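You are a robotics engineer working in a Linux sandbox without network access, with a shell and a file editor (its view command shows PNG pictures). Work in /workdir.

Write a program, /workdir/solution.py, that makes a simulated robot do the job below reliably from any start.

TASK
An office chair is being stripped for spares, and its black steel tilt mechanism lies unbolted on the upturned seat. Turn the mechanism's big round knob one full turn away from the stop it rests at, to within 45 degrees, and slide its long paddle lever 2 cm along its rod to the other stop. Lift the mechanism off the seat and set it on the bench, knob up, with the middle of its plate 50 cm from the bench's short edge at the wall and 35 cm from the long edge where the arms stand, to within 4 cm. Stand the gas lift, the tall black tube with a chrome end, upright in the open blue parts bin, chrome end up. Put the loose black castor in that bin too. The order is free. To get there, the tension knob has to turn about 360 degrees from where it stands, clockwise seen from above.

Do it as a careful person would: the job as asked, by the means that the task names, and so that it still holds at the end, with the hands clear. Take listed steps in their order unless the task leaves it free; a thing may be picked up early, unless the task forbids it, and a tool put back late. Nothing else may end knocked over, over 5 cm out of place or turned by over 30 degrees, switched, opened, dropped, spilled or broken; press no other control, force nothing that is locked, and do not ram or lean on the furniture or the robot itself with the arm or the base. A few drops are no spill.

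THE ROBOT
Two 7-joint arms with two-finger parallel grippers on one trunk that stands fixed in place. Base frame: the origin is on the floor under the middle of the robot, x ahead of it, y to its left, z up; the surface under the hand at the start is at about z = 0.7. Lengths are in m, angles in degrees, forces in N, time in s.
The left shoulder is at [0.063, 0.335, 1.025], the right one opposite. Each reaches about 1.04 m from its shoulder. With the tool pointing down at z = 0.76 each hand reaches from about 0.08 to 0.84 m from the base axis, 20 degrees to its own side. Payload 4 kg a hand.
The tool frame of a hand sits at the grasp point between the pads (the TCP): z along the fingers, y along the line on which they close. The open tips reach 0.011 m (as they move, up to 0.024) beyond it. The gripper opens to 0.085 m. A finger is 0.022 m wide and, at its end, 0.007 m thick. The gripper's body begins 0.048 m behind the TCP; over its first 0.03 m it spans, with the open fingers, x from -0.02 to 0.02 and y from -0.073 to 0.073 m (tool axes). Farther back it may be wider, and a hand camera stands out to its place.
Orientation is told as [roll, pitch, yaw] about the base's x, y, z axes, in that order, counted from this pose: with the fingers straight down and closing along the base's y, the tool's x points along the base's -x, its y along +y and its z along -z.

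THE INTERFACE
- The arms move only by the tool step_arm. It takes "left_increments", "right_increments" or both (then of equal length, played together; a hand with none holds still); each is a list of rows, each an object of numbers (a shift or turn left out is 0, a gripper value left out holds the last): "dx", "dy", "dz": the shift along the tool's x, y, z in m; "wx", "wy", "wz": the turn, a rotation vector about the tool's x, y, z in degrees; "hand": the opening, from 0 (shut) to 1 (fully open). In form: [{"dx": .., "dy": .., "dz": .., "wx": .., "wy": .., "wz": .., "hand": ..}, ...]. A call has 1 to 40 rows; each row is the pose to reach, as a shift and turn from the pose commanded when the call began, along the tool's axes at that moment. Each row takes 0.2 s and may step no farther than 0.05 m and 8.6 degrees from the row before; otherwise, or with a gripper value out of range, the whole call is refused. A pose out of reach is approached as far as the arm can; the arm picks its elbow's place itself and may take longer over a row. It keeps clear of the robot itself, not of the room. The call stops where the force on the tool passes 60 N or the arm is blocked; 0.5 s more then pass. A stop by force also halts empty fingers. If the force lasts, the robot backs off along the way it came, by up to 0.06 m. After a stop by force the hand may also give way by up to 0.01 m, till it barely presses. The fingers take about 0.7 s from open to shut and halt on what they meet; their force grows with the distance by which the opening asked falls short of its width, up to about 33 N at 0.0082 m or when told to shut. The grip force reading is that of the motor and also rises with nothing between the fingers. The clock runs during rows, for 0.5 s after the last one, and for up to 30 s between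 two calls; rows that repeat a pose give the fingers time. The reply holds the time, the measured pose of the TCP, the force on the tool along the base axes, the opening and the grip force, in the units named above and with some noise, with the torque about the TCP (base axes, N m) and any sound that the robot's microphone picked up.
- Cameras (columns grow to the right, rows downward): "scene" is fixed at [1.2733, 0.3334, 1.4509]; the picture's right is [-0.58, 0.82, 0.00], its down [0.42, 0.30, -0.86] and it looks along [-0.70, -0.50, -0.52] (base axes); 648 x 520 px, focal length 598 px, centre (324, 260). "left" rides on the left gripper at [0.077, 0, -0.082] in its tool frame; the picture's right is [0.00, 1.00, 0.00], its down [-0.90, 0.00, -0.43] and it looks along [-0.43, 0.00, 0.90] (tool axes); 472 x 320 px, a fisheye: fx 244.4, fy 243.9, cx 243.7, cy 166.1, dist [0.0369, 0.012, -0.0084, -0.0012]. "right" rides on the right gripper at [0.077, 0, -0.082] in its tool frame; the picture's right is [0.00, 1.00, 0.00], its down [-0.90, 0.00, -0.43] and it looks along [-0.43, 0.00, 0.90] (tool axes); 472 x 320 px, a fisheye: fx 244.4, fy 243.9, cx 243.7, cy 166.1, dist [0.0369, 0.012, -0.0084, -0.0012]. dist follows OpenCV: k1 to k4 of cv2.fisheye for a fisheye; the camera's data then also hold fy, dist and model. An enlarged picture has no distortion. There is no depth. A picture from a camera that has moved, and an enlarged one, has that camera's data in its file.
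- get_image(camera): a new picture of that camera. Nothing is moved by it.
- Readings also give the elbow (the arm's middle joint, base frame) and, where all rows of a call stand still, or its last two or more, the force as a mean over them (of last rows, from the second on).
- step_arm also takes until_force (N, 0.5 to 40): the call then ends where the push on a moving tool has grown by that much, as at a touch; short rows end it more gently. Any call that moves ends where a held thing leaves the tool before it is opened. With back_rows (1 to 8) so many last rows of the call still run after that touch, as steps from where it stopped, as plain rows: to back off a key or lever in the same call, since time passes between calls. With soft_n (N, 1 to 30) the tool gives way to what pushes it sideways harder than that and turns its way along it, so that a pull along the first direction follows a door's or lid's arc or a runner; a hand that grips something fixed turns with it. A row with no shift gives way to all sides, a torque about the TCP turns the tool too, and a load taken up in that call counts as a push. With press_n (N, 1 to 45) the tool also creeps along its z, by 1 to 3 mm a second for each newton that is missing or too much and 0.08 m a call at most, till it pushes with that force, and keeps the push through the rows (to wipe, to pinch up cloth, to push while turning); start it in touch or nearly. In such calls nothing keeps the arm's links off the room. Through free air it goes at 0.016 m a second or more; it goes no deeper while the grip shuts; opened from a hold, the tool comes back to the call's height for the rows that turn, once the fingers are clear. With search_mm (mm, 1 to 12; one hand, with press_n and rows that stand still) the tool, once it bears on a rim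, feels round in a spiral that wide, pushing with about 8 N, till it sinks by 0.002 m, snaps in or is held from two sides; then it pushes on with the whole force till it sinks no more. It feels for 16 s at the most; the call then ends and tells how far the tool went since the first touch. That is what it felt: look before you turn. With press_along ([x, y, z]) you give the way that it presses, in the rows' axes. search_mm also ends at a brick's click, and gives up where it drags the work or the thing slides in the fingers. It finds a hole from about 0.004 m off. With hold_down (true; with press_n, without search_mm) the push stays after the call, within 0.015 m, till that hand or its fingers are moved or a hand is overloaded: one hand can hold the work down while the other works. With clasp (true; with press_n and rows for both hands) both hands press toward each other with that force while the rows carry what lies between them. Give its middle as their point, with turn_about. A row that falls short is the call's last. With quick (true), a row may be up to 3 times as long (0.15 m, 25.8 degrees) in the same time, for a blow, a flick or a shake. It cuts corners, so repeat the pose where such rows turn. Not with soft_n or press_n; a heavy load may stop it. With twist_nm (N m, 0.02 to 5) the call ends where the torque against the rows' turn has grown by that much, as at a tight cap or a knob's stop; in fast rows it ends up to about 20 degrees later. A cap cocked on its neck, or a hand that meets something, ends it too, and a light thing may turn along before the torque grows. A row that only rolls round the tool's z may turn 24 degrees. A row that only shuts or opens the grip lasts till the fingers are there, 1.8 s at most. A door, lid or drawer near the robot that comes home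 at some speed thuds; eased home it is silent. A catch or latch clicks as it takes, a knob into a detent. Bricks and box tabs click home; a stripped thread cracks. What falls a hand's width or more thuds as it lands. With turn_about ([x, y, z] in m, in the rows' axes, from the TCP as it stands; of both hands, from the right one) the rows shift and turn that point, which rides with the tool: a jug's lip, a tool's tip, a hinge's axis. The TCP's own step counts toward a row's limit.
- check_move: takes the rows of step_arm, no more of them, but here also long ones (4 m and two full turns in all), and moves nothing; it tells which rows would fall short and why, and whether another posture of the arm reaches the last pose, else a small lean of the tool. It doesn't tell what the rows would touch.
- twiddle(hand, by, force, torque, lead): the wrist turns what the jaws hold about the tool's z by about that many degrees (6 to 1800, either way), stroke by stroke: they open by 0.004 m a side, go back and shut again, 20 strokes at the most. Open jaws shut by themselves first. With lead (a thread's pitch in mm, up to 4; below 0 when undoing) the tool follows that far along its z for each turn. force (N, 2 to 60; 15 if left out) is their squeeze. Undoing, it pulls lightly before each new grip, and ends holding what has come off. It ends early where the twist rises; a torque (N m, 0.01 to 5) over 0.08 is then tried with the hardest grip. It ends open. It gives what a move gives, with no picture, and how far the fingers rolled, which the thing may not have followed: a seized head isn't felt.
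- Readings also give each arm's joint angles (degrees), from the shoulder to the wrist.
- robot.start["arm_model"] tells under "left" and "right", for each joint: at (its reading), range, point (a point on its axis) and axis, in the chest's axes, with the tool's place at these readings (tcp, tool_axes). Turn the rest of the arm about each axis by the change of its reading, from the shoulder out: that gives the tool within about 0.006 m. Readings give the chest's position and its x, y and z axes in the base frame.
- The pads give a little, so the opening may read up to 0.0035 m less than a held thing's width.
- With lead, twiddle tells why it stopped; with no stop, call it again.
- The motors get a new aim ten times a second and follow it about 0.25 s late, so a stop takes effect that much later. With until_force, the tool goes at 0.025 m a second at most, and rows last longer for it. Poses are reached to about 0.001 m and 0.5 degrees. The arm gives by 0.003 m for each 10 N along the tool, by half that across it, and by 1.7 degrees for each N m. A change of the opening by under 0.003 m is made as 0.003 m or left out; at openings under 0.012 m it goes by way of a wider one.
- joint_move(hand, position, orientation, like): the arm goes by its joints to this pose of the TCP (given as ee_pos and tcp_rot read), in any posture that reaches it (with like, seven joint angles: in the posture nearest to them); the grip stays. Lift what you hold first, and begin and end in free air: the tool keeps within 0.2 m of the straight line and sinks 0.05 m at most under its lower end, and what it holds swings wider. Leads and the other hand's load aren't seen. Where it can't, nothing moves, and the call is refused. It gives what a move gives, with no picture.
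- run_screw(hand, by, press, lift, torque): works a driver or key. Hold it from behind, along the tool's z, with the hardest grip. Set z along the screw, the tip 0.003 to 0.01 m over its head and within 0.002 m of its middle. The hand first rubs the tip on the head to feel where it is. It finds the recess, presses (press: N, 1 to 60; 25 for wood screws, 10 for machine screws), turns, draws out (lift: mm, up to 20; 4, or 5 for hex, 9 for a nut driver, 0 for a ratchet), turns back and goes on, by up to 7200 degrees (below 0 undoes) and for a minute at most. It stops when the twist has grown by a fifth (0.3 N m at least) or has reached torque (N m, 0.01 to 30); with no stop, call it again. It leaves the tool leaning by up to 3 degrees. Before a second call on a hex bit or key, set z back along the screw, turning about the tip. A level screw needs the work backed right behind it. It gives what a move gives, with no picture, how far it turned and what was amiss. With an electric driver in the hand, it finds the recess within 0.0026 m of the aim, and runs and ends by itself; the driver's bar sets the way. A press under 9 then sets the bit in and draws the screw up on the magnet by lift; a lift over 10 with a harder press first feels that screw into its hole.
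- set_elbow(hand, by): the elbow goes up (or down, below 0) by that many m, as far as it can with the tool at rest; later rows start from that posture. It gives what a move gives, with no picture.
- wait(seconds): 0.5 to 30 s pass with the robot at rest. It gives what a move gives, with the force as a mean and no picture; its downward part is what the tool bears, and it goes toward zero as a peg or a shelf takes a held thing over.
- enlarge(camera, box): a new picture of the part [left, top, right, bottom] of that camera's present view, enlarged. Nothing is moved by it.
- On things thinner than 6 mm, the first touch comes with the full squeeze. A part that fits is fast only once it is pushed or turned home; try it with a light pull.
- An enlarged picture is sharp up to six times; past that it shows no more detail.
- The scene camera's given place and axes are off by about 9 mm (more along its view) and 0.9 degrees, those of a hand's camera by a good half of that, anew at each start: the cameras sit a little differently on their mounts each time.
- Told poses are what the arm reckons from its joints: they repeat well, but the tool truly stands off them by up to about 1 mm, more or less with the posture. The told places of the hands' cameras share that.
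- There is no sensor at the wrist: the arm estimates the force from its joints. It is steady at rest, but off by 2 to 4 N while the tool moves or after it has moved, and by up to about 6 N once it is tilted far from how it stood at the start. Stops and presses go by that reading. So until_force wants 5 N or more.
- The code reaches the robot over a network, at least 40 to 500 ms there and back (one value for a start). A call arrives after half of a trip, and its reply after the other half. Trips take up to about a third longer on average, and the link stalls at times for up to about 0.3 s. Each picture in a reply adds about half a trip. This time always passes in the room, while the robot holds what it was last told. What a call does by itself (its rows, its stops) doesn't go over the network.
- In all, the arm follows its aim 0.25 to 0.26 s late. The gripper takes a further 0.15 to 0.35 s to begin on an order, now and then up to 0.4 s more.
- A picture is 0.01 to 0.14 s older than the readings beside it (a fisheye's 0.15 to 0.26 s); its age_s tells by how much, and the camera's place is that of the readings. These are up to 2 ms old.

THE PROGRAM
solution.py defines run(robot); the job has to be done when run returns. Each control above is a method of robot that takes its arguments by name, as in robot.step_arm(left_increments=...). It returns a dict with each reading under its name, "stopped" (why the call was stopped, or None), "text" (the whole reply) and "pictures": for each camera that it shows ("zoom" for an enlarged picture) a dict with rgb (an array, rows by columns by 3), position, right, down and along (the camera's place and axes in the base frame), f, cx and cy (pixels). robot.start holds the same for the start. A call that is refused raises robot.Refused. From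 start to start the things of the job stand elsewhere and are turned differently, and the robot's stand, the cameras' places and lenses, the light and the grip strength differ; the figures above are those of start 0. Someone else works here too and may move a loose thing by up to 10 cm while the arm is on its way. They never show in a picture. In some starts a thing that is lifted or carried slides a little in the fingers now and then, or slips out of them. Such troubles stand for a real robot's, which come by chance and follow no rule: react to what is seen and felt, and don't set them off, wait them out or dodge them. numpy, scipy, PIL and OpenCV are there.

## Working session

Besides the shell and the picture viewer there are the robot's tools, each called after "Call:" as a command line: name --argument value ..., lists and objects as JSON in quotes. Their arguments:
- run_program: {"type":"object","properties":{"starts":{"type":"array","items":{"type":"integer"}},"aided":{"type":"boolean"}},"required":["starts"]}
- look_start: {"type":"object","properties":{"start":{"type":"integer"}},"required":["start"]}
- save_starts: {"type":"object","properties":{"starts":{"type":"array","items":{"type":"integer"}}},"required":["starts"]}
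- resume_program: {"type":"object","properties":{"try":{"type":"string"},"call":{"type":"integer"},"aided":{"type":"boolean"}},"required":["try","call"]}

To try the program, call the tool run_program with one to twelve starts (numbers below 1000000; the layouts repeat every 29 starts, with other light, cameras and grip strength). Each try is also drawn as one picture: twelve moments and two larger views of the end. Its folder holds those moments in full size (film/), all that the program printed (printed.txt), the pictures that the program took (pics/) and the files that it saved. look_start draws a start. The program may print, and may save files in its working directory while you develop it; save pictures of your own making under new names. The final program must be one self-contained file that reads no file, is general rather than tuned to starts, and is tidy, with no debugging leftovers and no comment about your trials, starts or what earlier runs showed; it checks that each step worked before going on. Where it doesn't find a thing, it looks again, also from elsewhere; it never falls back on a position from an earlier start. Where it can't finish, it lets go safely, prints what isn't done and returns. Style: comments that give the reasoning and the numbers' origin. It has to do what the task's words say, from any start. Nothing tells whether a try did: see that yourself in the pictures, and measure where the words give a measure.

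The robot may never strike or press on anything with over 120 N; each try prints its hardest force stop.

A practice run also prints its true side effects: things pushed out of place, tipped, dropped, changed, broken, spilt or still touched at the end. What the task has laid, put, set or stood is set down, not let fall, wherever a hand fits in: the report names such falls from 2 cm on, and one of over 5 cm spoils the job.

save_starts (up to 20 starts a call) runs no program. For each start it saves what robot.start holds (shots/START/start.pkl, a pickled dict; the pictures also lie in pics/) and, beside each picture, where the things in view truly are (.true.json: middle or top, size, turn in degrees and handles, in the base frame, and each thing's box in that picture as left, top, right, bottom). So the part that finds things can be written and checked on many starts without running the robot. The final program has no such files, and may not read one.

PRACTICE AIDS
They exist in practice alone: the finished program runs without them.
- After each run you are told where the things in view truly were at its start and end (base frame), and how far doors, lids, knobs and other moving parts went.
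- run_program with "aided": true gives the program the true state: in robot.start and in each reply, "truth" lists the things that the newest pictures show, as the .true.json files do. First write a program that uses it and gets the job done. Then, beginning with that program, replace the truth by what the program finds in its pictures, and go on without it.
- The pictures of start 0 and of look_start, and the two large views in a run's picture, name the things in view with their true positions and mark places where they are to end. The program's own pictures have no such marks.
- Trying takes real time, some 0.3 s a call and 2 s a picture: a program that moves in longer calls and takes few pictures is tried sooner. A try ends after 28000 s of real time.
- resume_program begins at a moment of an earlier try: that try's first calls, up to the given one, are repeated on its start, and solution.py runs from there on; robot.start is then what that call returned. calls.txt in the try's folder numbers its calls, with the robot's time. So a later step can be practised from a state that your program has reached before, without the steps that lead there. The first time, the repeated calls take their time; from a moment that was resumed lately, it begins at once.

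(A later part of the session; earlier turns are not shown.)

```bash
cd /workdir; head -70 runs/010_start2/log.txt | cut -c1-230
```

```text
STEP bin_castor
    1    4.9 joint l [0.36, 0.2803, 1.2195] [0, 0, 0] F [0.2, -2.0, 0.7] T [0.31, 0.0, -0.12] w 0.0852 q [-60, 16, -94, 73, 16, 108, 151] 
        truth {'mech': (0.924, -0.177, 0.792, -90.0, 1), 'knob': (0.0,), 'lever': (0.0,), 'bin': (0.438, -0.141, 0.762, -118.0, 0), 'gas': (0.574, -0.327, 0.872, -57.0, 0), 'cas': (0.456, 0.153, 0.727, -90.0, 90)}
    2   13.8 joint r [0.3609, -0.2805, 1.2201] [0, 0, 0] F [-2.2, 0.3, 0.0] T [-0.06, -0.41, 0.1] w 0.0852 q [-61, 16, -94, 73, 16, 108, 152] 
    3   14.9 wait r [0.3608, -0.2804, 1.2201] [0, 0, 0] F [-2.1, 0.3, 0.0] T [-0.06, -0.4, 0.1] w 0.0852 q [-61, 16, -94, 73, 16, 108, 152] 
   10   25.8 joint r [0.4885, 0.1392, 0.8354] [0, 14, -70] F [-2.4, -0.4, 0.3] T [0.06, -0.54, 0.0] w 0.0852 q [36, 52, -11, 67, -5, 56, 70] 
        truth {'wheel': (0.0,)}
   11   26.9 wait r [0.4889, 0.1388, 0.8355] [0, 14, -70] F [-2.3, -0.5, 0.3] T [0.07, -0.53, 0.0] w 0.0852 q [36, 52, -11, 67, -5, 56, 71] 
   13   28.0 step_ r [0.4889, 0.1387, 0.8355] [0, 14, -70] F [-2.3, -0.5, 0.3] T [0.07, -0.53, 0.0] w 0.0852 q [36, 52, -11, 67, -5, 56, 71] 
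   14   32.2 step_ r [0.4853, 0.1485, 0.7457] [0, 14, -70] F [-3.0, 0.5, 1.7] T [-0.14, -0.5, 0.17] w 0.0852 q [37, 60, -11, 69, -4, 47, 71] 
   15   34.9 step_ r [0.4853, 0.1486, 0.7458] [0, 14, -70] F [-3.2, -0.5, 0.2] T [0.07, -0.47, 0.09] w 0.0 q [37, 60, -11, 69, -4, 47, 71] 
        truth {'cas': (0.454, 0.185, 0.727, -59.0, 90), 'wheel': (-119.4,)}
bin_castor: the castor is not in the jaws (they read 0.000 m)
   16   36.1 step_ r [0.4853, 0.1486, 0.7459] [0, 14, -70] F [-3.2, -0.5, 0.1] T [0.07, -0.48, 0.09] w 0.016 q [37, 60, -11, 69, -4, 47, 71] 
   17   37.7 step_ r [0.4887, 0.1381, 0.8352] [0, 14, -70] F [-1.1, -0.7, 0.2] T [0.06, -0.21, -0.01] w 0.016 q [35, 52, -12, 67, -4, 56, 70] 
   18   39.4 step_ r [0.4887, 0.1383, 0.8351] [0, 14, -70] F [-1.1, -0.6, 0.4] T [0.05, -0.21, -0.01] w 0.0852 q [35, 52, -12, 67, -4, 56, 70] 
STEP bin_castor
   19   44.4 joint r [0.36, -0.2803, 1.2204] [0, 0, 0] F [-0.7, 1.5, -2.0] T [-0.38, -0.01, 0.06] w 0.0852 q [-58, 21, -101, 73, 22, 110, 144] 
   20   45.5 wait r [0.3602, -0.2803, 1.2203] [0, 0, 0] F [-0.6, 1.5, -2.0] T [-0.38, 0.0, 0.06] w 0.0852 q [-58, 21, -100, 73, 22, 110, 144] 
   23   55.1 joint r [0.4896, 0.1901, 0.8348] [0, 14, -39] F [-2.0, -0.8, 0.4] T [0.01, -0.43, 0.05] w 0.0852 q [39, 64, -18, 41, 2, 77, 94] 
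   24   56.2 wait r [0.4898, 0.19, 0.8356] [0, 14, -39] F [-2.0, -1.0, 0.8] T [0.05, -0.44, -0.02] w 0.0852 q [39, 64, -18, 41, 2, 77, 94] 
   26   57.3 step_ r [0.4898, 0.19, 0.8355] [0, 14, -39] F [-2.0, -1.0, 0.8] T [0.04, -0.44, -0.02] w 0.0852 q [39, 64, -18, 41, 2, 77, 94] 
   27   61.5 step_ r [0.4811, 0.1965, 0.7456] [0, 14, -39] F [-1.7, 0.7, -0.5] T [-0.11, -0.38, 0.26] w 0.0852 q [39, 70, -18, 45, 3, 67, 94] 
   28   63.6 step_ r [0.4812, 0.1966, 0.7462] [0, 14, -39] F [-1.0, 1.3, -1.3] T [-0.11, -0.15, 0.08] w 0.0 q [39, 70, -18, 45, 3, 67, 94] 
        truth {'cas': (0.452, 0.201, 0.727, 21.0, 90), 'wheel': (-242.4,)}
bin_castor: the castor is not in the jaws (they read 0.000 m)
   29   64.8 step_ r [0.4812, 0.1966, 0.7461] [0, 14, -39] F [-1.0, 1.3, -1.3] T [-0.11, -0.15, 0.07] w 0.016 q [39, 70, -18, 45, 3, 67, 94] 
   30   66.5 step_ r [0.4899, 0.1892, 0.8349] [0, 14, -39] F [-1.4, 0.3, -1.2] T [-0.01, -0.27, 0.01] w 0.016 q [38, 64, -18, 41, 2, 77, 94] 
   31   68.1 step_ r [0.49, 0.1894, 0.8352] [0, 14, -39] F [-0.8, 0.3, -1.3] T [0.02, -0.16, -0.02] w 0.0852 q [38, 64, -18, 41, 2, 77, 94] 
STEP bin_castor
   32   73.2 joint r [0.3603, -0.2801, 1.22] [0, 0, 0] F [-1.6, 0.7, 0.4] T [0.0, -0.21, 0.15] w 0.0852 q [-58, 21, -101, 73, 22, 110, 144] 
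   33   74.4 wait r [0.3601, -0.2803, 1.22] [0, 0, 0] F [-1.6, 0.6, 0.3] T [0.02, -0.18, 0.13] w 0.0852 q [-58, 21, -101, 73, 22, 110, 144] 
   36   82.6 joint l [0.4532, 0.2368, 0.8353] [0, 14, 41] F [-1.0, -2.5, 2.0] T [0.34, -0.33, -0.06] w 0.0852 q [-3, 36, -12, 102, -4, 52, 134] 
   37   83.8 wait l [0.4534, 0.2368, 0.8356] [0, 14, 41] F [-1.0, -2.6, 2.0] T [0.35, -0.34, -0.06] w 0.0852 q [-3, 36, -12, 102, -4, 52, 134] 
   39   84.8 step_ l [0.4534, 0.2368, 0.8355] [0, 14, 41] F [-1.0, -2.7, 2.2] T [0.36, -0.34, -0.06] w 0.0852 q [-3, 36, -12, 102, -4, 52, 134] 
   40   89.1 step_ l [0.4455, 0.2297, 0.7458] [0, 14, 41] F [0.2, -1.9, 2.1] T [0.41, -0.19, -0.03] w 0.0852 q [-2, 46, -12, 107, -3, 38, 134] 
   41   91.3 step_ l [0.4453, 0.2296, 0.7458] [0, 14, 41] F [-0.4, -1.0, 0.9] T [0.16, -0.03, -0.09] w 0.0 q [-2, 46, -12, 107, -3, 37, 134] 
        truth {'cas': (0.424, 0.183, 0.727, 54.0, 90), 'wheel': (-349.9,)}
bin_castor: the castor is not in the jaws (they read 0.000 m)
   42   92.6 step_ l [0.4454, 0.2296, 0.7458] [0, 14, 41] F [-0.4, -1.1, 0.9] T [0.16, -0.03, -0.1] w 0.016 q [-2, 46, -12, 107, -3, 37, 134] 
   43   94.2 step_ l [0.454, 0.237, 0.8355] [0, 14, 41] F [-1.0, -2.1, -0.1] T [0.27, -0.18, -0.31] w 0.016 q [-3, 36, -13, 103, -4, 51, 134] 
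   44   95.8 step_ l [0.454, 0.2368, 0.8354] [0, 14, 41] F [-0.8, -2.2, -0.5] T [0.27, -0.15, -0.31] w 0.0848 q [-3, 36, -13, 102, -4, 51, 134] 
STEP move_mechanism
   45  100.3 joint l [0.3601, 0.28, 1.2198] [0, 0, 0] F [1.0, -1.4, -1.3] T [0.05, 0.15, -0.19] w 0.0848 q [-62, 15, -95, 73, 16, 108, 152] 
   46  101.5 wait l [0.3602, 0.2801, 1.2196] [0, 0, 0] F [0.8, -1.4, -1.3] T [0.05, 0.12, -0.2] w 0.0848 q [-61, 15, -94, 73, 16, 108, 152] 
   49  116.3 joint r [0.7484, -0.2738, 0.8481] [-20, 4, 148] F [-3.0, 0.4, 1.6] T [-0.27, -0.28, -0.03] w 0.0852 q [0, 52, 5, 65, -25, 51, -15] 
   50  120.0 joint r [0.9164, -0.4004, 1.0458] [-44, 44, 98] F [-1.2, 0.1, 1.1] T [-0.04, 0.26, -0.04] w 0.0852 q [29, 62, 70, 58, -49, 31, -45] 
   51  122.3 joint r [0.8643, -0.1037, 0.8924] [-1, 80, 162] F [-0.1, -0.3, 0.0] T [-0.07, 0.04, -0.01] w 0.0852 q [62, 95, 86, 71, -34, 9, -61] 
   52  123.5 wait r [0.8645, -0.1041, 0.8926] [-1, 80, 162] F [-0.2, -0.6, 0.3] T [-0.04, 0.09, 0.03] w 0.0852 q [62, 95, 86, 71, -34, 9, -61] 
   54  124.5 step_ r [0.8645, -0.1041, 0.8925] [-1, 80, 162] F [-0.2, -0.6, 0.4] T [-0.03, 0.1, 0.01] w 0.0852 q [62, 95, 86, 71, -34, 9, -61] 
   55  128.8 step_ r [0.9201, -0.1213, 0.8237] [-1, 80, 162] F [-0.4, -0.4, 1.9] T [-0.06, 0.43, 0.05] w 0.0852 q [52, 105, 95, 55, -36, 15, -71] 
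   56  130.7 step_ r [0.9199, -0.1192, 0.8235] [-1, 80, 162] F [1.7, 1.9, 0.9] T [-0.32, 0.17, -0.08] w 0.0568 q [53, 105, 95, 55, -36, 15, -71] 
   57  132.7 joint r [0.9202, -0.1229, 0.8421] [-5, 79, 158] F [-0.6, 0.4, -14.2] T [0.61, -0.15, -0.35] w 0.0568 q [53, 102, 92, 57, -36, 14, -68] 
        truth {'mech': (0.924, -0.18, 0.81, -90.0, 1)}
   58  134.1 joint r [0.9188, -0.1234, 0.8671] [3, 80, 165] F [0.4, -0.9, -13.9] T [0.66, 0.15, -0.2] w 0.0568 q [54, 100, 92, 58, -40, 14, -60] 
        truth {'mech': (0.922, -0.181, 0.836, -91.0, 1)}
   59  136.1 joint r [0.8458, 0.0778, 0.8762] [1, 79, -175] F [-0.9, 0.6, -12.4] T [0.45, 0.32, -0.31] w 0.0568 q [67, 92, 79, 66, -3, -3, -84] 
        truth {'mech': (0.867, 0.026, 0.843, -70.0, 3)}
   60  139.2 joint r [0.8104, 0.1404, 0.8783] [0, 80, -168] F [-1.0, 0.5, -12.4] T [0.48, 0.37, -0.28] w 0.0568 q [72, 95, 84, 68, 20, -8, -111] 
        truth {'mech': (0.838, 0.091, 0.845, -63.0, 2)}
   61  141.4 joint r [0.5969, 0.3749, 0.8785] [1, 79, -136] F [-4.2, -1.0, -12.5] T [0.19, 0.38, -0.36] w 0.0568 q [90, 101, 94, 74, 12, -29, -112] 
        truth {'mech': (0.647, 0.348, 0.846, -30.0, 3)}
   62  142.7 joint r [0.5972, 0.3747, 0.851] [2, 80, -135] F [-2.7, -1.9, -14.8] T [0.63, 0.23, -0.23] w 0.0568 q [90, 106, 98, 73, 10, -28, -116] 
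        truth {'mech': (0.647, 0.348, 0.819, -31.0, 3)}
   63  144.5 joint r [0.5982, 0.3739, 0.8214] [2, 80, -136] F [-3.2, 0.7, -12.4] T [0.11, 0.54, -0.5] w 0.0568 q [89, 109, 97, 71, 5, -26, -113] 
        truth {'mech': (0.648, 0.347, 0.789, -30.0, 3)}
   64  146.4 joint r [0.5977, 0.3754, 0.7944] [2, 80, -135] F [-3.7, -1.3, -14.0] T [0.38, 0.27, -0.3] w 0.0568 q [89, 111, 96, 69, 0, -24, -109] 
        truth {'mech': (0.647, 0.348, 0.762, -30.0, 3)}
   65  150.6 step_ r [0.5971, 0.3753, 0.7648] [3, 80, -134] F [-3.7, -2.1, -4.7] T [0.18, 0.43, -0.11] w 0.0568 q [88, 115, 98, 66, -7, -20, -106] stopped in row 17 (right hand): the force on the tool changed by as much as was ask
        truth {'mech': (0.648, 0.349, 0.733, -31.0, 0)}
```

```bash
cd /workdir; sed -n '/STEP move_mech/,/STEP slide/p' runs/010_start19/log.txt | cut -c1-270
```

```text
STEP move_mechanism
   28   59.7 joint r [0.3602, -0.2809, 1.2196] [0, 0, 0] F [-0.1, 0.5, -1.2] T [-0.06, 0.04, -0.03] w 0.0847 q [-58, 21, -101, 73, 22, 110, 144] 
   29   60.9 wait r [0.3601, -0.2807, 1.2196] [0, 0, 0] F [-0.2, 0.7, -1.2] T [-0.08, 0.02, -0.03] w 0.0847 q [-58, 21, -101, 73, 22, 110, 144] 
   32   78.6 joint r [0.8057, -0.152, 0.9683] [-47, 21, 158] F [-4.8, -0.3, 0.9] T [-0.07, -0.26, -0.28] w 0.0847 q [-2, 48, -3, 70, -57, 41, 25] 
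   33   82.1 joint r [0.9509, -0.3627, 1.1064] [-62, 45, 100] F [-5.7, 3.0, -3.5] T [-0.36, -0.78, -0.04] w 0.0847 q [26, 55, 57, 63, -90, 17, 8] 
   34   84.6 joint r [0.8646, -0.1531, 0.8926] [0, 80, 163] F [-2.7, 0.8, -0.5] T [-0.2, -0.1, 0.13] w 0.0847 q [59, 88, 74, 77, -82, -5, -2] 
   35   85.8 wait r [0.8649, -0.1536, 0.8926] [0, 80, 163] F [-2.5, 1.0, -0.3] T [-0.2, -0.05, 0.09] w 0.0847 q [59, 88, 74, 77, -82, -5, -2] 
   37   87.0 step_ r [0.8648, -0.1536, 0.8925] [0, 80, 163] F [-2.7, 0.9, -0.5] T [-0.21, -0.08, 0.11] w 0.0847 q [59, 88, 74, 77, -82, -5, -2] 
   38   91.3 step_ r [0.9204, -0.1705, 0.8232] [0, 80, 163] F [-2.9, 4.8, -0.9] T [-0.24, -0.12, -0.35] w 0.0847 q [47, 90, 60, 62, -97, -17, 20] 
   39   93.3 step_ r [0.9193, -0.1714, 0.8232] [0, 80, 163] F [-4.1, 3.6, -1.1] T [-0.29, -0.22, -0.42] w 0.0568 q [47, 90, 61, 62, -96, -16, 19] 
   40   99.0 joint r [0.9203, -0.1708, 0.8468] [-3, 80, 160] F [-1.6, 2.7, -14.5] T [0.27, -0.15, -0.23] w 0.0571 q [49, 91, 69, 64, -106, -10, 23] 
        truth {'mech': (0.925, -0.221, 0.807, -90.0, 6)}
   41  100.1 joint r [0.92, -0.1682, 0.8779] [1, 80, 164] F [-1.1, 3.3, -13.2] T [0.31, -0.23, -0.19] w 0.0571 q [50, 89, 71, 65, -110, -7, 28] 
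        truth {'mech': (0.925, -0.218, 0.838, -90.0, 6)}
   42  102.3 joint r [0.8319, 0.0666, 0.8743] [1, 80, -175] F [-3.2, 3.2, -15.0] T [0.39, -0.15, -0.26] w 0.0589 q [70, 101, 93, 71, -126, 11, 26] 
        truth {'mech': (0.851, 0.025, 0.824, -70.0, 13)}
   43  104.4 joint r [0.5998, 0.3357, 0.8929] [3, 81, -144] F [-6.4, 0.3, 0.8] T [-0.07, -0.16, -0.45] w 0.0464 q [92, 111, 111, 78, -142, 26, 26] 
        truth {'mech': (0.623, 0.333, 0.734, -41.0, 1)}
   44  105.2 joint r [0.6011, 0.3346, 0.8928] [3, 81, -144] F [-3.4, 0.8, -0.6] T [-0.05, -0.17, -0.31] w 0.0 q [92, 111, 110, 78, -142, 26, 27] stopped (right hand): the held thing left the tool; the commanded pose is now the measured one
        truth {'mech': (0.623, 0.335, 0.733, -41.0, 0), 'lever': (0.0015,)}
move_mechanism: the right arm stopped short: stopped (right hand): the held thing left the tool; the commanded pose is now the measured one
   45  106.9 step_ r [0.6016, 0.334, 0.8912] [3, 81, -144] F [-3.1, 0.6, 0.8] T [-0.2, 0.0, -0.21] w 0.0159 q [92, 111, 110, 78, -142, 26, 27] 
   46  108.6 step_ r [0.5518, 0.303, 0.9601] [3, 81, -144] F [-1.1, -0.1, -1.0] T [0.09, -0.07, -0.13] w 0.0159 q [99, 107, 113, 92, -140, 37, 31] 
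   47  110.5 step_ r [0.5522, 0.303, 0.96] [3, 81, -144] F [-1.2, -0.1, -1.2] T [0.09, -0.09, -0.13] w 0.0853 q [99, 107, 113, 92, -140, 37, 31] 
STEP move_mechanism
   48  121.1 joint r [0.3599, -0.2807, 1.22] [0, 0, 0] F [0.9, -0.3, -1.2] T [0.05, 0.24, -0.04] w 0.0853 q [87, 20, 114, 76, -20, 111, -158] 
   49  122.3 wait r [0.3599, -0.2806, 1.22] [0, 0, 0] F [1.0, -0.3, -1.0] T [0.02, 0.25, -0.04] w 0.0853 q [87, 20, 114, 76, -20, 111, -158] 
   52  135.2 joint l [0.5817, 0.371, 0.8582] [0, 0, -148] F [0.5, 0.4, 1.1] T [-0.18, 0.1, 0.13] w 0.0853 q [-6, 39, -1, 86, 0, 55, -27] 
   53  136.4 wait l [0.5816, 0.371, 0.8582] [0, 0, -148] F [0.5, 0.5, 1.0] T [-0.19, 0.11, 0.13] w 0.0853 q [-6, 39, -1, 86, 0, 55, -27] 
   55  137.6 step_ l [0.5816, 0.371, 0.8582] [0, 0, -148] F [0.5, 0.5, 1.0] T [-0.19, 0.12, 0.14] w 0.0853 q [-6, 39, -1, 86, 0, 55, -27] 
   56  141.9 step_ l [0.5812, 0.3712, 0.7681] [0, 0, -148] F [0.7, -0.6, 0.6] T [0.01, 0.27, 0.17] w 0.0853 q [-5, 48, -1, 90, 0, 43, -27] 
   57  143.9 step_ l [0.5809, 0.3712, 0.7678] [0, 0, -148] F [-0.2, 0.2, 0.3] T [0.45, 0.53, 0.1] w 0.0568 q [-5, 48, -1, 90, 0, 43, -27] 
   58  145.8 joint l [0.5798, 0.3718, 0.7891] [-1, 0, -148] F [1.2, -0.3, -13.6] T [0.39, 0.72, 0.22] w 0.0568 q [-4, 46, 0, 89, 1, 46, -28] 
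        truth {'mech': (0.618, 0.339, 0.746, -41.0, 6)}
   59  147.3 joint l [0.5828, 0.3708, 0.8262] [0, 0, -148] F [0.3, -0.8, 0.6] T [0.18, 0.19, 0.16] w 0.0 q [-5, 42, 0, 88, 0, 50, -27] stopped (left hand): the held thing left the tool; the commanded pose is now the measured one
        truth {'mech': (0.619, 0.339, 0.733, -42.0, 0), 'knob': (1.7,)}
move_mechanism: the left arm stopped short: stopped (left hand): the held thing left the tool; the commanded pose is now the measured one
   60  148.8 step_ l [0.583, 0.3711, 0.8255] [0, 0, -148] F [0.3, -0.7, 0.3] T [0.01, 0.22, 0.24] w 0.0159 q [-5, 42, 0, 88, 0, 50, -27] 
   61  150.5 step_ l [0.5823, 0.3709, 0.9155] [0, 0, -148] F [0.4, -0.1, 0.6] T [-0.03, 0.31, 0.2] w 0.0159 q [-5, 35, 0, 82, 0, 62, -27] 
   62  152.4 step_ l [0.5825, 0.3708, 0.9154] [0, 0, -148] F [0.3, -0.2, 0.8] T [-0.01, 0.3, 0.2] w 0.0853 q [-5, 35, 0, 82, 0, 63, -27] 
STEP move_mechanism
   63  159.9 joint l [0.3604, 0.2806, 1.2203] [0, 0, 0] F [0.4, -0.5, 0.2] T [0.17, 0.19, 0.1] w 0.0853 q [87, 20, 114, 76, -20, 111, -159] 
   64  161.1 wait l [0.3604, 0.2808, 1.2203] [0, 0, 0] F [0.4, -0.4, 0.2] T [0.16, 0.18, 0.09] w 0.0853 q [87, 20, 114, 76, -20, 111, -159] 
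   67  172.0 joint l [0.578, 0.3755, 0.8582] [0, 0, -149] F [-0.6, -0.4, -0.3] T [0.23, 0.08, 0.14] w 0.0853 q [2, 39, 12, 87, -9, 54, -19] 
   68  173.2 wait l [0.5781, 0.3756, 0.8583] [0, 0, -149] F [-0.7, -0.3, -0.3] T [0.19, 0.04, 0.18] w 0.0853 q [2, 39, 11, 87, -8, 54, -19] 
   70  174.4 step_ l [0.578, 0.3756, 0.8583] [0, 0, -149] F [-0.8, -0.3, -0.3] T [0.2, 0.03, 0.18] w 0.0853 q [2, 39, 11, 87, -8, 54, -19] 
   71  178.7 step_ l [0.578, 0.3758, 0.7673] [0, 0, -149] F [0.8, 0.1, 1.5] T [0.01, 0.22, 0.0] w 0.0853 q [1, 47, 10, 91, -10, 42, -17] 
   72  180.7 step_ l [0.578, 0.376, 0.7677] [0, 0, -149] F [0.8, 0.9, 1.9] T [0.71, 0.38, 0.14] w 0.0568 q [1, 47, 10, 91, -10, 42, -17] 
   73  182.6 joint l [0.5769, 0.3761, 0.7927] [-1, 0, -149] F [1.0, -0.4, -13.4] T [0.69, 0.46, 0.17] w 0.0568 q [2, 45, 11, 90, -9, 47, -19] 
        truth {'mech': (0.614, 0.343, 0.75, -42.0, 6)}
   74  183.8 joint l [0.578, 0.3754, 0.8224] [-1, 0, -149] F [0.8, -0.5, -13.5] T [0.7, 0.52, 0.12] w 0.0568 q [2, 42, 11, 88, -9, 50, -19] 
        truth {'mech': (0.615, 0.342, 0.78, -42.0, 6)}
   75  185.9 joint l [0.6056, 0.3362, 0.8232] [0, 0, -147] F [0.5, -0.4, -13.5] T [0.64, 0.42, 0.03] w 0.0568 q [6, 45, 11, 83, -10, 53, -25] 
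        truth {'mech': (0.645, 0.304, 0.781, -40.0, 5), 'knob': (2.7,)}
   76  187.0 joint l [0.606, 0.3354, 0.7983] [0, 0, -147] F [0.2, -0.7, -12.2] T [0.75, 0.6, 0.09] w 0.0568 q [6, 47, 11, 84, -10, 50, -24] 
        truth {'mech': (0.645, 0.303, 0.756, -40.0, 5)}
   77  190.7 step_ l [0.6066, 0.3372, 0.7711] [2, 0, -147] F [0.5, -0.8, -8.6] T [0.59, 0.7, 0.39] w 0.0568 q [3, 49, 9, 86, -12, 45, -22] stopped in row 15 (left hand): the force on the tool changed by as much as was asked; the commanded pose now l
        truth {'mech': (0.649, 0.302, 0.733, -40.0, 0), 'knob': (1.7,)}
   78  193.2 step_ l [0.6063, 0.3375, 0.7694] [2, 0, -147] F [1.2, 0.4, 1.0] T [-0.03, 0.13, 0.14] w 0.0731 q [3, 49, 9, 86, -12, 44, -22] 
   79  194.9 step_ l [0.6052, 0.3383, 0.8589] [2, 0, -147] F [0.7, -0.3, 0.2] T [0.09, 0.1, 0.14] w 0.0731 q [4, 41, 10, 83, -10, 55, -24] 
   80  196.3 step_ l [0.6054, 0.3383, 0.8591] [2, 0, -147] F [0.6, -0.4, 0.4] T [0.17, 0.17, 0.25] w 0.0853 q [4, 41, 10, 83, -10, 56, -24] 
   81  204.0 joint l [0.36, 0.28, 1.2195] [0, 0, 0] F [0.5, -1.3, 0.4] T [0.16, 0.15, -0.07] w 0.0853 q [86, 20, 114, 76, -20, 111, -159] 
   82  205.2 wait l [0.3601, 0.28, 1.2195] [0, 0, 0] F [0.5, -1.2, 0.4] T [0.14, 0.16, -0.08] w 0.0853 q [86, 20, 114, 76, -20, 111, -159] 
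STEP slide_lever
```

```bash
cd /workdir; sed -n '1,/STEP slide/p' runs/010_start15/log.txt | cut -c1-270
```

```text
STEP bin_castor
    1    3.9 joint l [0.3599, 0.281, 1.2202] [0, 0, 0] F [-0.9, -1.9, 2.6] T [0.26, 0.05, 0.0] w 0.0851 q [-63, 13, -92, 73, 13, 107, 155] 
        truth {'mech': (0.824, -0.177, 0.792, -90.0, 1), 'knob': (0.0,), 'lever': (0.0,), 'bin': (0.38, -0.018, 0.762, -71.0, 0), 'gas': (0.293, -0.218, 0.872, -127.0, 0), 'cas': (0.356, 0.153, 0.727, -90.0, 90), 'wheel': (0.0,)}
    2    7.8 joint r [0.3603, -0.2803, 1.2197] [0, 0, 0] F [1.9, 0.5, -0.9] T [-0.08, 0.17, -0.03] w 0.0851 q [-60, 16, -94, 73, 16, 108, 152] 
    3    9.2 wait r [0.3602, -0.2803, 1.2197] [0, 0, 0] F [1.7, 0.2, -1.0] T [-0.06, 0.17, -0.03] w 0.0851 q [-62, 15, -95, 73, 16, 108, 152] 
   10   22.6 joint r [0.3887, 0.1384, 0.8349] [0, 14, -70] F [1.9, -0.6, -0.3] T [-0.11, 0.18, 0.12] w 0.0851 q [42, 44, -11, 85, -7, 45, 65] 
   11   23.9 wait r [0.3889, 0.1383, 0.8354] [0, 14, -70] F [1.7, -0.5, -0.2] T [-0.13, 0.15, 0.11] w 0.0851 q [42, 44, -11, 85, -7, 45, 65] 
   13   25.7 step_ r [0.3889, 0.1383, 0.8353] [0, 14, -70] F [1.8, -0.7, -0.3] T [-0.1, 0.17, 0.11] w 0.0851 q [42, 44, -11, 85, -7, 45, 65] 
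   14   30.2 step_ r [0.3856, 0.1488, 0.7455] [0, 14, -70] F [-0.4, -0.8, 1.2] T [-0.03, -0.24, -0.01] w 0.0851 q [43, 53, -11, 86, -6, 34, 65] 
   15   32.5 step_ r [0.3854, 0.1489, 0.7468] [0, 14, -70] F [-1.6, -2.0, 2.9] T [0.08, -0.3, -0.03] w 0.0619 q [43, 53, -11, 86, -6, 34, 66] 
        truth {'cas': (0.352, 0.153, 0.727, -69.0, 90), 'wheel': (-43.8,)}
   16   34.5 joint r [0.3855, 0.1487, 0.7773] [0, 14, -70] F [0.9, -1.9, -3.2] T [0.23, -0.01, 0.04] w 0.0619 q [43, 50, -12, 86, -6, 38, 64] 
        truth {'cas': (0.351, 0.153, 0.758, -69.0, 90)}
   17   36.5 joint r [0.3857, 0.149, 0.9065] [0, 14, -70] F [2.2, 0.5, -2.9] T [-0.07, 0.33, 0.04] w 0.0619 q [42, 39, -12, 79, -5, 55, 61] 
        truth {'cas': (0.352, 0.153, 0.887, -69.0, 90)}
   18   39.3 joint r [0.3597, -0.0137, 0.9064] [0, 14, -51] F [1.8, 1.8, -2.4] T [-0.25, 0.14, 0.25] w 0.0619 q [25, 28, -16, 101, -8, 52, 95] 
        truth {'cas': (0.326, -0.021, 0.887, -50.0, 90)}
   19   41.4 joint r [0.359, -0.0142, 0.7808] [0, 14, -51] F [2.0, -2.2, 0.8] T [0.33, 0.13, 0.04] w 0.0619 q [27, 41, -14, 109, -10, 32, 101] 
        truth {'cas': (0.326, -0.021, 0.761, -50.0, 90)}
   20   42.8 wait r [0.3591, -0.0142, 0.7812] [0, 14, -51] F [2.2, -2.3, 0.8] T [0.34, 0.15, 0.05] w 0.0619 q [27, 41, -14, 109, -10, 32, 100] 
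   23   47.4 step_ r [0.3593, -0.0137, 0.7514] [0, 14, -51] F [2.2, -2.3, -2.0] T [0.25, 0.13, 0.16] w 0.0619 q [27, 44, -14, 109, -10, 28, 101] stopped in row 13 (right hand): the force on the tool changed by as much as was asked; the commanded pose now 
        truth {'cas': (0.326, -0.02, 0.731, -49.0, 90), 'wheel': (-47.0,)}
   24   48.9 step_ r [0.3596, -0.0139, 0.7516] [0, 14, -51] F [3.0, -2.8, -1.7] T [0.33, 0.28, 0.19] w 0.0775 q [27, 44, -14, 109, -10, 28, 101] 
   25   50.9 step_ r [0.3666, -0.0221, 0.8411] [0, 14, -51] F [1.0, -0.4, -1.7] T [0.03, 0.14, 0.08] w 0.0775 q [24, 34, -15, 106, -9, 42, 99] 
   26   52.3 step_ r [0.3666, -0.0218, 0.8407] [0, 14, -51] F [1.5, -0.5, -0.2] T [0.05, 0.15, 0.11] w 0.0851 q [25, 34, -15, 106, -8, 42, 98] 
STEP move_mechanism
   27   57.3 joint r [0.36, -0.2807, 1.2201] [0, 0, 0] F [0.2, 0.7, -2.1] T [-0.22, -0.11, 0.0] w 0.0851 q [-61, 17, -97, 73, 18, 108, 150] 
   28   58.8 wait r [0.3601, -0.2805, 1.2199] [0, 0, 0] F [0.2, 1.0, -2.3] T [-0.24, -0.14, 0.0] w 0.0851 q [-60, 17, -97, 73, 18, 108, 150] 
   31   73.0 joint r [0.6, -0.0512, 0.8773] [-18, 21, -123] F [1.9, -2.3, 1.3] T [0.16, 0.16, 0.2] w 0.0851 q [13, 47, -2, 74, -30, 60, 61] 
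   32   76.6 joint r [0.7788, -0.0594, 0.9444] [-14, 39, 171] F [-0.8, 1.7, -0.3] T [-0.13, -0.15, -0.2] w 0.0851 q [48, 51, 49, 75, -56, 32, 11] 
   33   78.9 joint r [0.7813, -0.1095, 0.9052] [0, 55, 163] F [-1.1, 1.4, -1.7] T [-0.15, -0.39, -0.2] w 0.0851 q [64, 70, 73, 82, -57, 22, -12] 
   34   80.4 wait r [0.7811, -0.1093, 0.9051] [0, 55, 163] F [-1.0, -0.2, -1.1] T [-0.01, -0.29, -0.02] w 0.0851 q [64, 70, 73, 82, -57, 22, -12] 
   36   82.1 step_ r [0.7811, -0.1093, 0.9051] [0, 55, 163] F [-1.0, -0.1, -1.0] T [-0.01, -0.29, -0.02] w 0.0851 q [64, 70, 73, 82, -57, 22, -12] 
   37   86.6 step_ r [0.821, -0.1205, 0.8249] [0, 55, 163] F [-2.2, -0.2, -1.0] T [0.06, -0.27, 0.15] w 0.0851 q [58, 78, 67, 76, -59, 17, -15] 
   38   88.9 step_ r [0.8206, -0.1207, 0.8254] [0, 55, 163] F [-2.9, 0.0, -1.2] T [0.05, -0.35, 0.14] w 0.0574 q [58, 78, 68, 76, -59, 17, -15] 
   39   92.2 joint r [0.8193, -0.1217, 0.8483] [-2, 54, 162] F [-2.2, 0.2, -16.8] T [0.55, -0.56, 0.02] w 0.0574 q [58, 75, 67, 76, -58, 18, -14] 
        truth {'mech': (0.822, -0.177, 0.813, -90.0, 1)}
   40   94.3 joint r [0.8211, -0.121, 0.8805] [0, 55, 163] F [-2.0, 1.8, -16.0] T [0.56, -0.59, -0.14] w 0.0574 q [58, 74, 71, 75, -56, 22, -15] 
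        truth {'mech': (0.824, -0.177, 0.846, -90.0, 1)}
   41   99.1 joint r [0.7617, 0.0079, 0.8802] [0, 55, -176] F [-1.4, -0.5, -12.7] T [0.74, 0.0, -0.06] w 0.0574 q [65, 65, 58, 85, -96, 13, 42] 
        truth {'mech': (0.784, -0.043, 0.846, -69.0, 1)}
   42  101.6 joint r [0.7032, 0.0926, 0.8791] [0, 55, -160] F [-1.9, 0.9, -15.1] T [0.78, 0.04, -0.25] w 0.0574 q [72, 65, 62, 91, -122, 24, 73] 
        truth {'mech': (0.738, 0.05, 0.845, -53.0, 1)}
   43  104.2 joint r [0.5605, 0.2344, 0.8787] [0, 54, -128] F [-2.6, -1.7, -17.0] T [0.78, 0.14, -0.18] w 0.0574 q [78, 59, 54, 96, -128, 40, 102] 
        truth {'mech': (0.613, 0.218, 0.844, -19.0, 2), 'knob': (2.1,)}
   44  106.0 joint r [0.462, 0.3033, 0.8912] [2, 55, -107] F [-2.5, 1.2, -0.9] T [-0.11, -0.22, -0.23] w 0.0209 q [82, 58, 54, 96, -125, 51, 109] stopped (right hand): the held thing left the tool; the commanded pose is now the measured one
        truth {'mech': (0.532, 0.292, 0.733, -4.0, 0), 'lever': (0.0006,)}
move_mechanism: the right arm stopped short: stopped (right hand): the held thing left the tool; the commanded pose is now the measured one
   45  111.2 step_ r [0.464, 0.3027, 0.8063] [2, 56, -107] F [-0.7, -0.1, -0.5] T [0.07, -0.25, 0.02] w 0.0 q [80, 68, 51, 96, -137, 54, 117] stopped in row 22 (right hand): the force on the tool changed by as much as was asked; the commanded pose now 
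        truth {'knob': (6.5,)}
   46  113.5 step_ r [0.4634, 0.3034, 0.8063] [3, 55, -107] F [-2.0, -1.2, 2.7] T [-0.15, -0.39, -0.21] w 0.016 q [80, 68, 51, 95, -137, 54, 117] 
   47  115.5 step_ r [0.4481, 0.2647, 0.8846] [3, 55, -107] F [-0.3, 0.6, -0.9] T [0.02, -0.05, -0.09] w 0.016 q [82, 56, 54, 104, -128, 54, 116] 
   48  117.4 step_ r [0.4485, 0.2648, 0.8843] [3, 55, -107] F [-0.5, 0.3, -1.2] T [0.06, -0.07, -0.07] w 0.0851 q [82, 56, 54, 104, -128, 54, 116] 
STEP move_mechanism
   49  125.8 joint r [0.3604, -0.2808, 1.2202] [0, 0, 0] F [-0.3, 0.1, -0.1] T [-0.15, -0.1, 0.06] w 0.0851 q [-61, 16, -95, 73, 16, 108, 151] 
   50  127.2 wait r [0.3603, -0.2807, 1.2201] [0, 0, 0] F [-0.1, 0.1, 0.1] T [-0.15, -0.06, 0.06] w 0.0851 q [-61, 16, -95, 73, 16, 108, 151] 
   53  133.7 joint l [0.4769, 0.2955, 0.8581] [0, 0, 69] F [-0.6, -1.0, 1.4] T [0.25, -0.06, 0.01] w 0.0851 q [-6, 30, -16, 107, 11, 45, 96] 
   54  135.1 wait l [0.477, 0.2955, 0.8583] [0, 0, 69] F [-0.6, -1.0, 1.5] T [0.25, -0.05, 0.02] w 0.0851 q [-6, 30, -16, 107, 11, 45, 96] 
   56  136.7 step_ l [0.477, 0.2956, 0.8583] [0, 0, 69] F [-0.6, -1.0, 1.4] T [0.24, -0.07, 0.03] w 0.0851 q [-6, 30, -16, 107, 11, 45, 96] 
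   57  141.2 step_ l [0.4769, 0.2959, 0.7677] [0, 0, 69] F [-1.4, -0.2, 2.3] T [0.02, -0.2, 0.04] w 0.0851 q [-4, 40, -12, 112, 15, 30, 92] 
   58  143.4 step_ l [0.4768, 0.2958, 0.7677] [0, 0, 69] F [-3.6, -0.8, 2.8] T [-0.18, -0.96, -0.05] w 0.0562 q [-4, 40, -12, 111, 15, 30, 92] 
   59  144.9 joint l [0.4772, 0.2955, 0.7964] [1, 0, 69] F [0.4, -0.4, -12.9] T [0.27, 0.47, -0.07] w 0.0562 q [-4, 37, -14, 109, 14, 36, 93] 
        truth {'mech': (0.532, 0.291, 0.761, -5.0, 1)}
   60  146.4 joint l [0.4766, 0.2957, 0.8227] [0, 0, 69] F [-0.4, -0.6, -12.3] T [0.22, 0.5, 0.05] w 0.0562 q [-6, 34, -15, 109, 13, 39, 94] 
        truth {'mech': (0.532, 0.292, 0.788, -5.0, 0)}
   61  147.8 joint l [0.4928, 0.3495, 0.822] [0, 0, 73] F [0.0, -1.1, -13.6] T [0.27, 0.56, 0.02] w 0.0562 q [-11, 35, -12, 106, 11, 40, 100] 
        truth {'mech': (0.548, 0.349, 0.788, -1.0, 0)}
   62  149.2 joint l [0.4928, 0.3501, 0.7978] [0, 0, 73] F [-1.3, -1.6, -13.0] T [0.42, 0.41, 0.11] w 0.0562 q [-11, 37, -12, 108, 12, 36, 99] 
        truth {'mech': (0.548, 0.349, 0.764, -1.0, 0)}
   63  153.0 step_ l [0.4923, 0.3508, 0.7674] [0, 0, 73] F [-1.8, -1.3, -9.1] T [0.25, 0.19, -0.02] w 0.0562 q [-10, 41, -11, 109, 13, 31, 98] stopped in row 15 (left hand): the force on the tool changed by as much as was asked; the commanded pose now l
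        truth {'mech': (0.547, 0.35, 0.733, -1.0, 0)}
   64  154.6 step_ l [0.4938, 0.3499, 0.7676] [0, 0, 73] F [-1.6, -2.4, 1.9] T [0.36, -0.06, 0.1] w 0.073 q [-10, 41, -11, 108, 13, 32, 98] 
        truth {'mech': (0.55, 0.349, 0.733, -2.0, 0), 'knob': (5.4,)}
   65  156.5 step_ l [0.4932, 0.3499, 0.858] [0, 0, 73] F [-0.4, -1.2, 1.9] T [0.13, -0.2, 0.04] w 0.073 q [-13, 31, -15, 104, 10, 46, 100] 
   66  158.0 step_ l [0.4933, 0.3497, 0.8575] [0, 0, 73] F [-0.9, -1.2, 1.6] T [0.17, -0.22, -0.02] w 0.0851 q [-13, 31, -15, 104, 10, 46, 100] 
   67  162.7 joint l [0.36, 0.2805, 1.2199] [0, 0, 0] F [0.4, -0.5, 1.1] T [0.12, 0.07, 0.23] w 0.0851 q [-60, 17, -96, 73, 18, 108, 150] 
   68  164.2 wait l [0.3601, 0.2806, 1.2197] [0, 0, 0] F [0.3, -0.6, 1.2] T [0.14, 0.07, 0.23] w 0.0851 q [-60, 17, -96, 73, 18, 108, 150] 
STEP slide_lever
```

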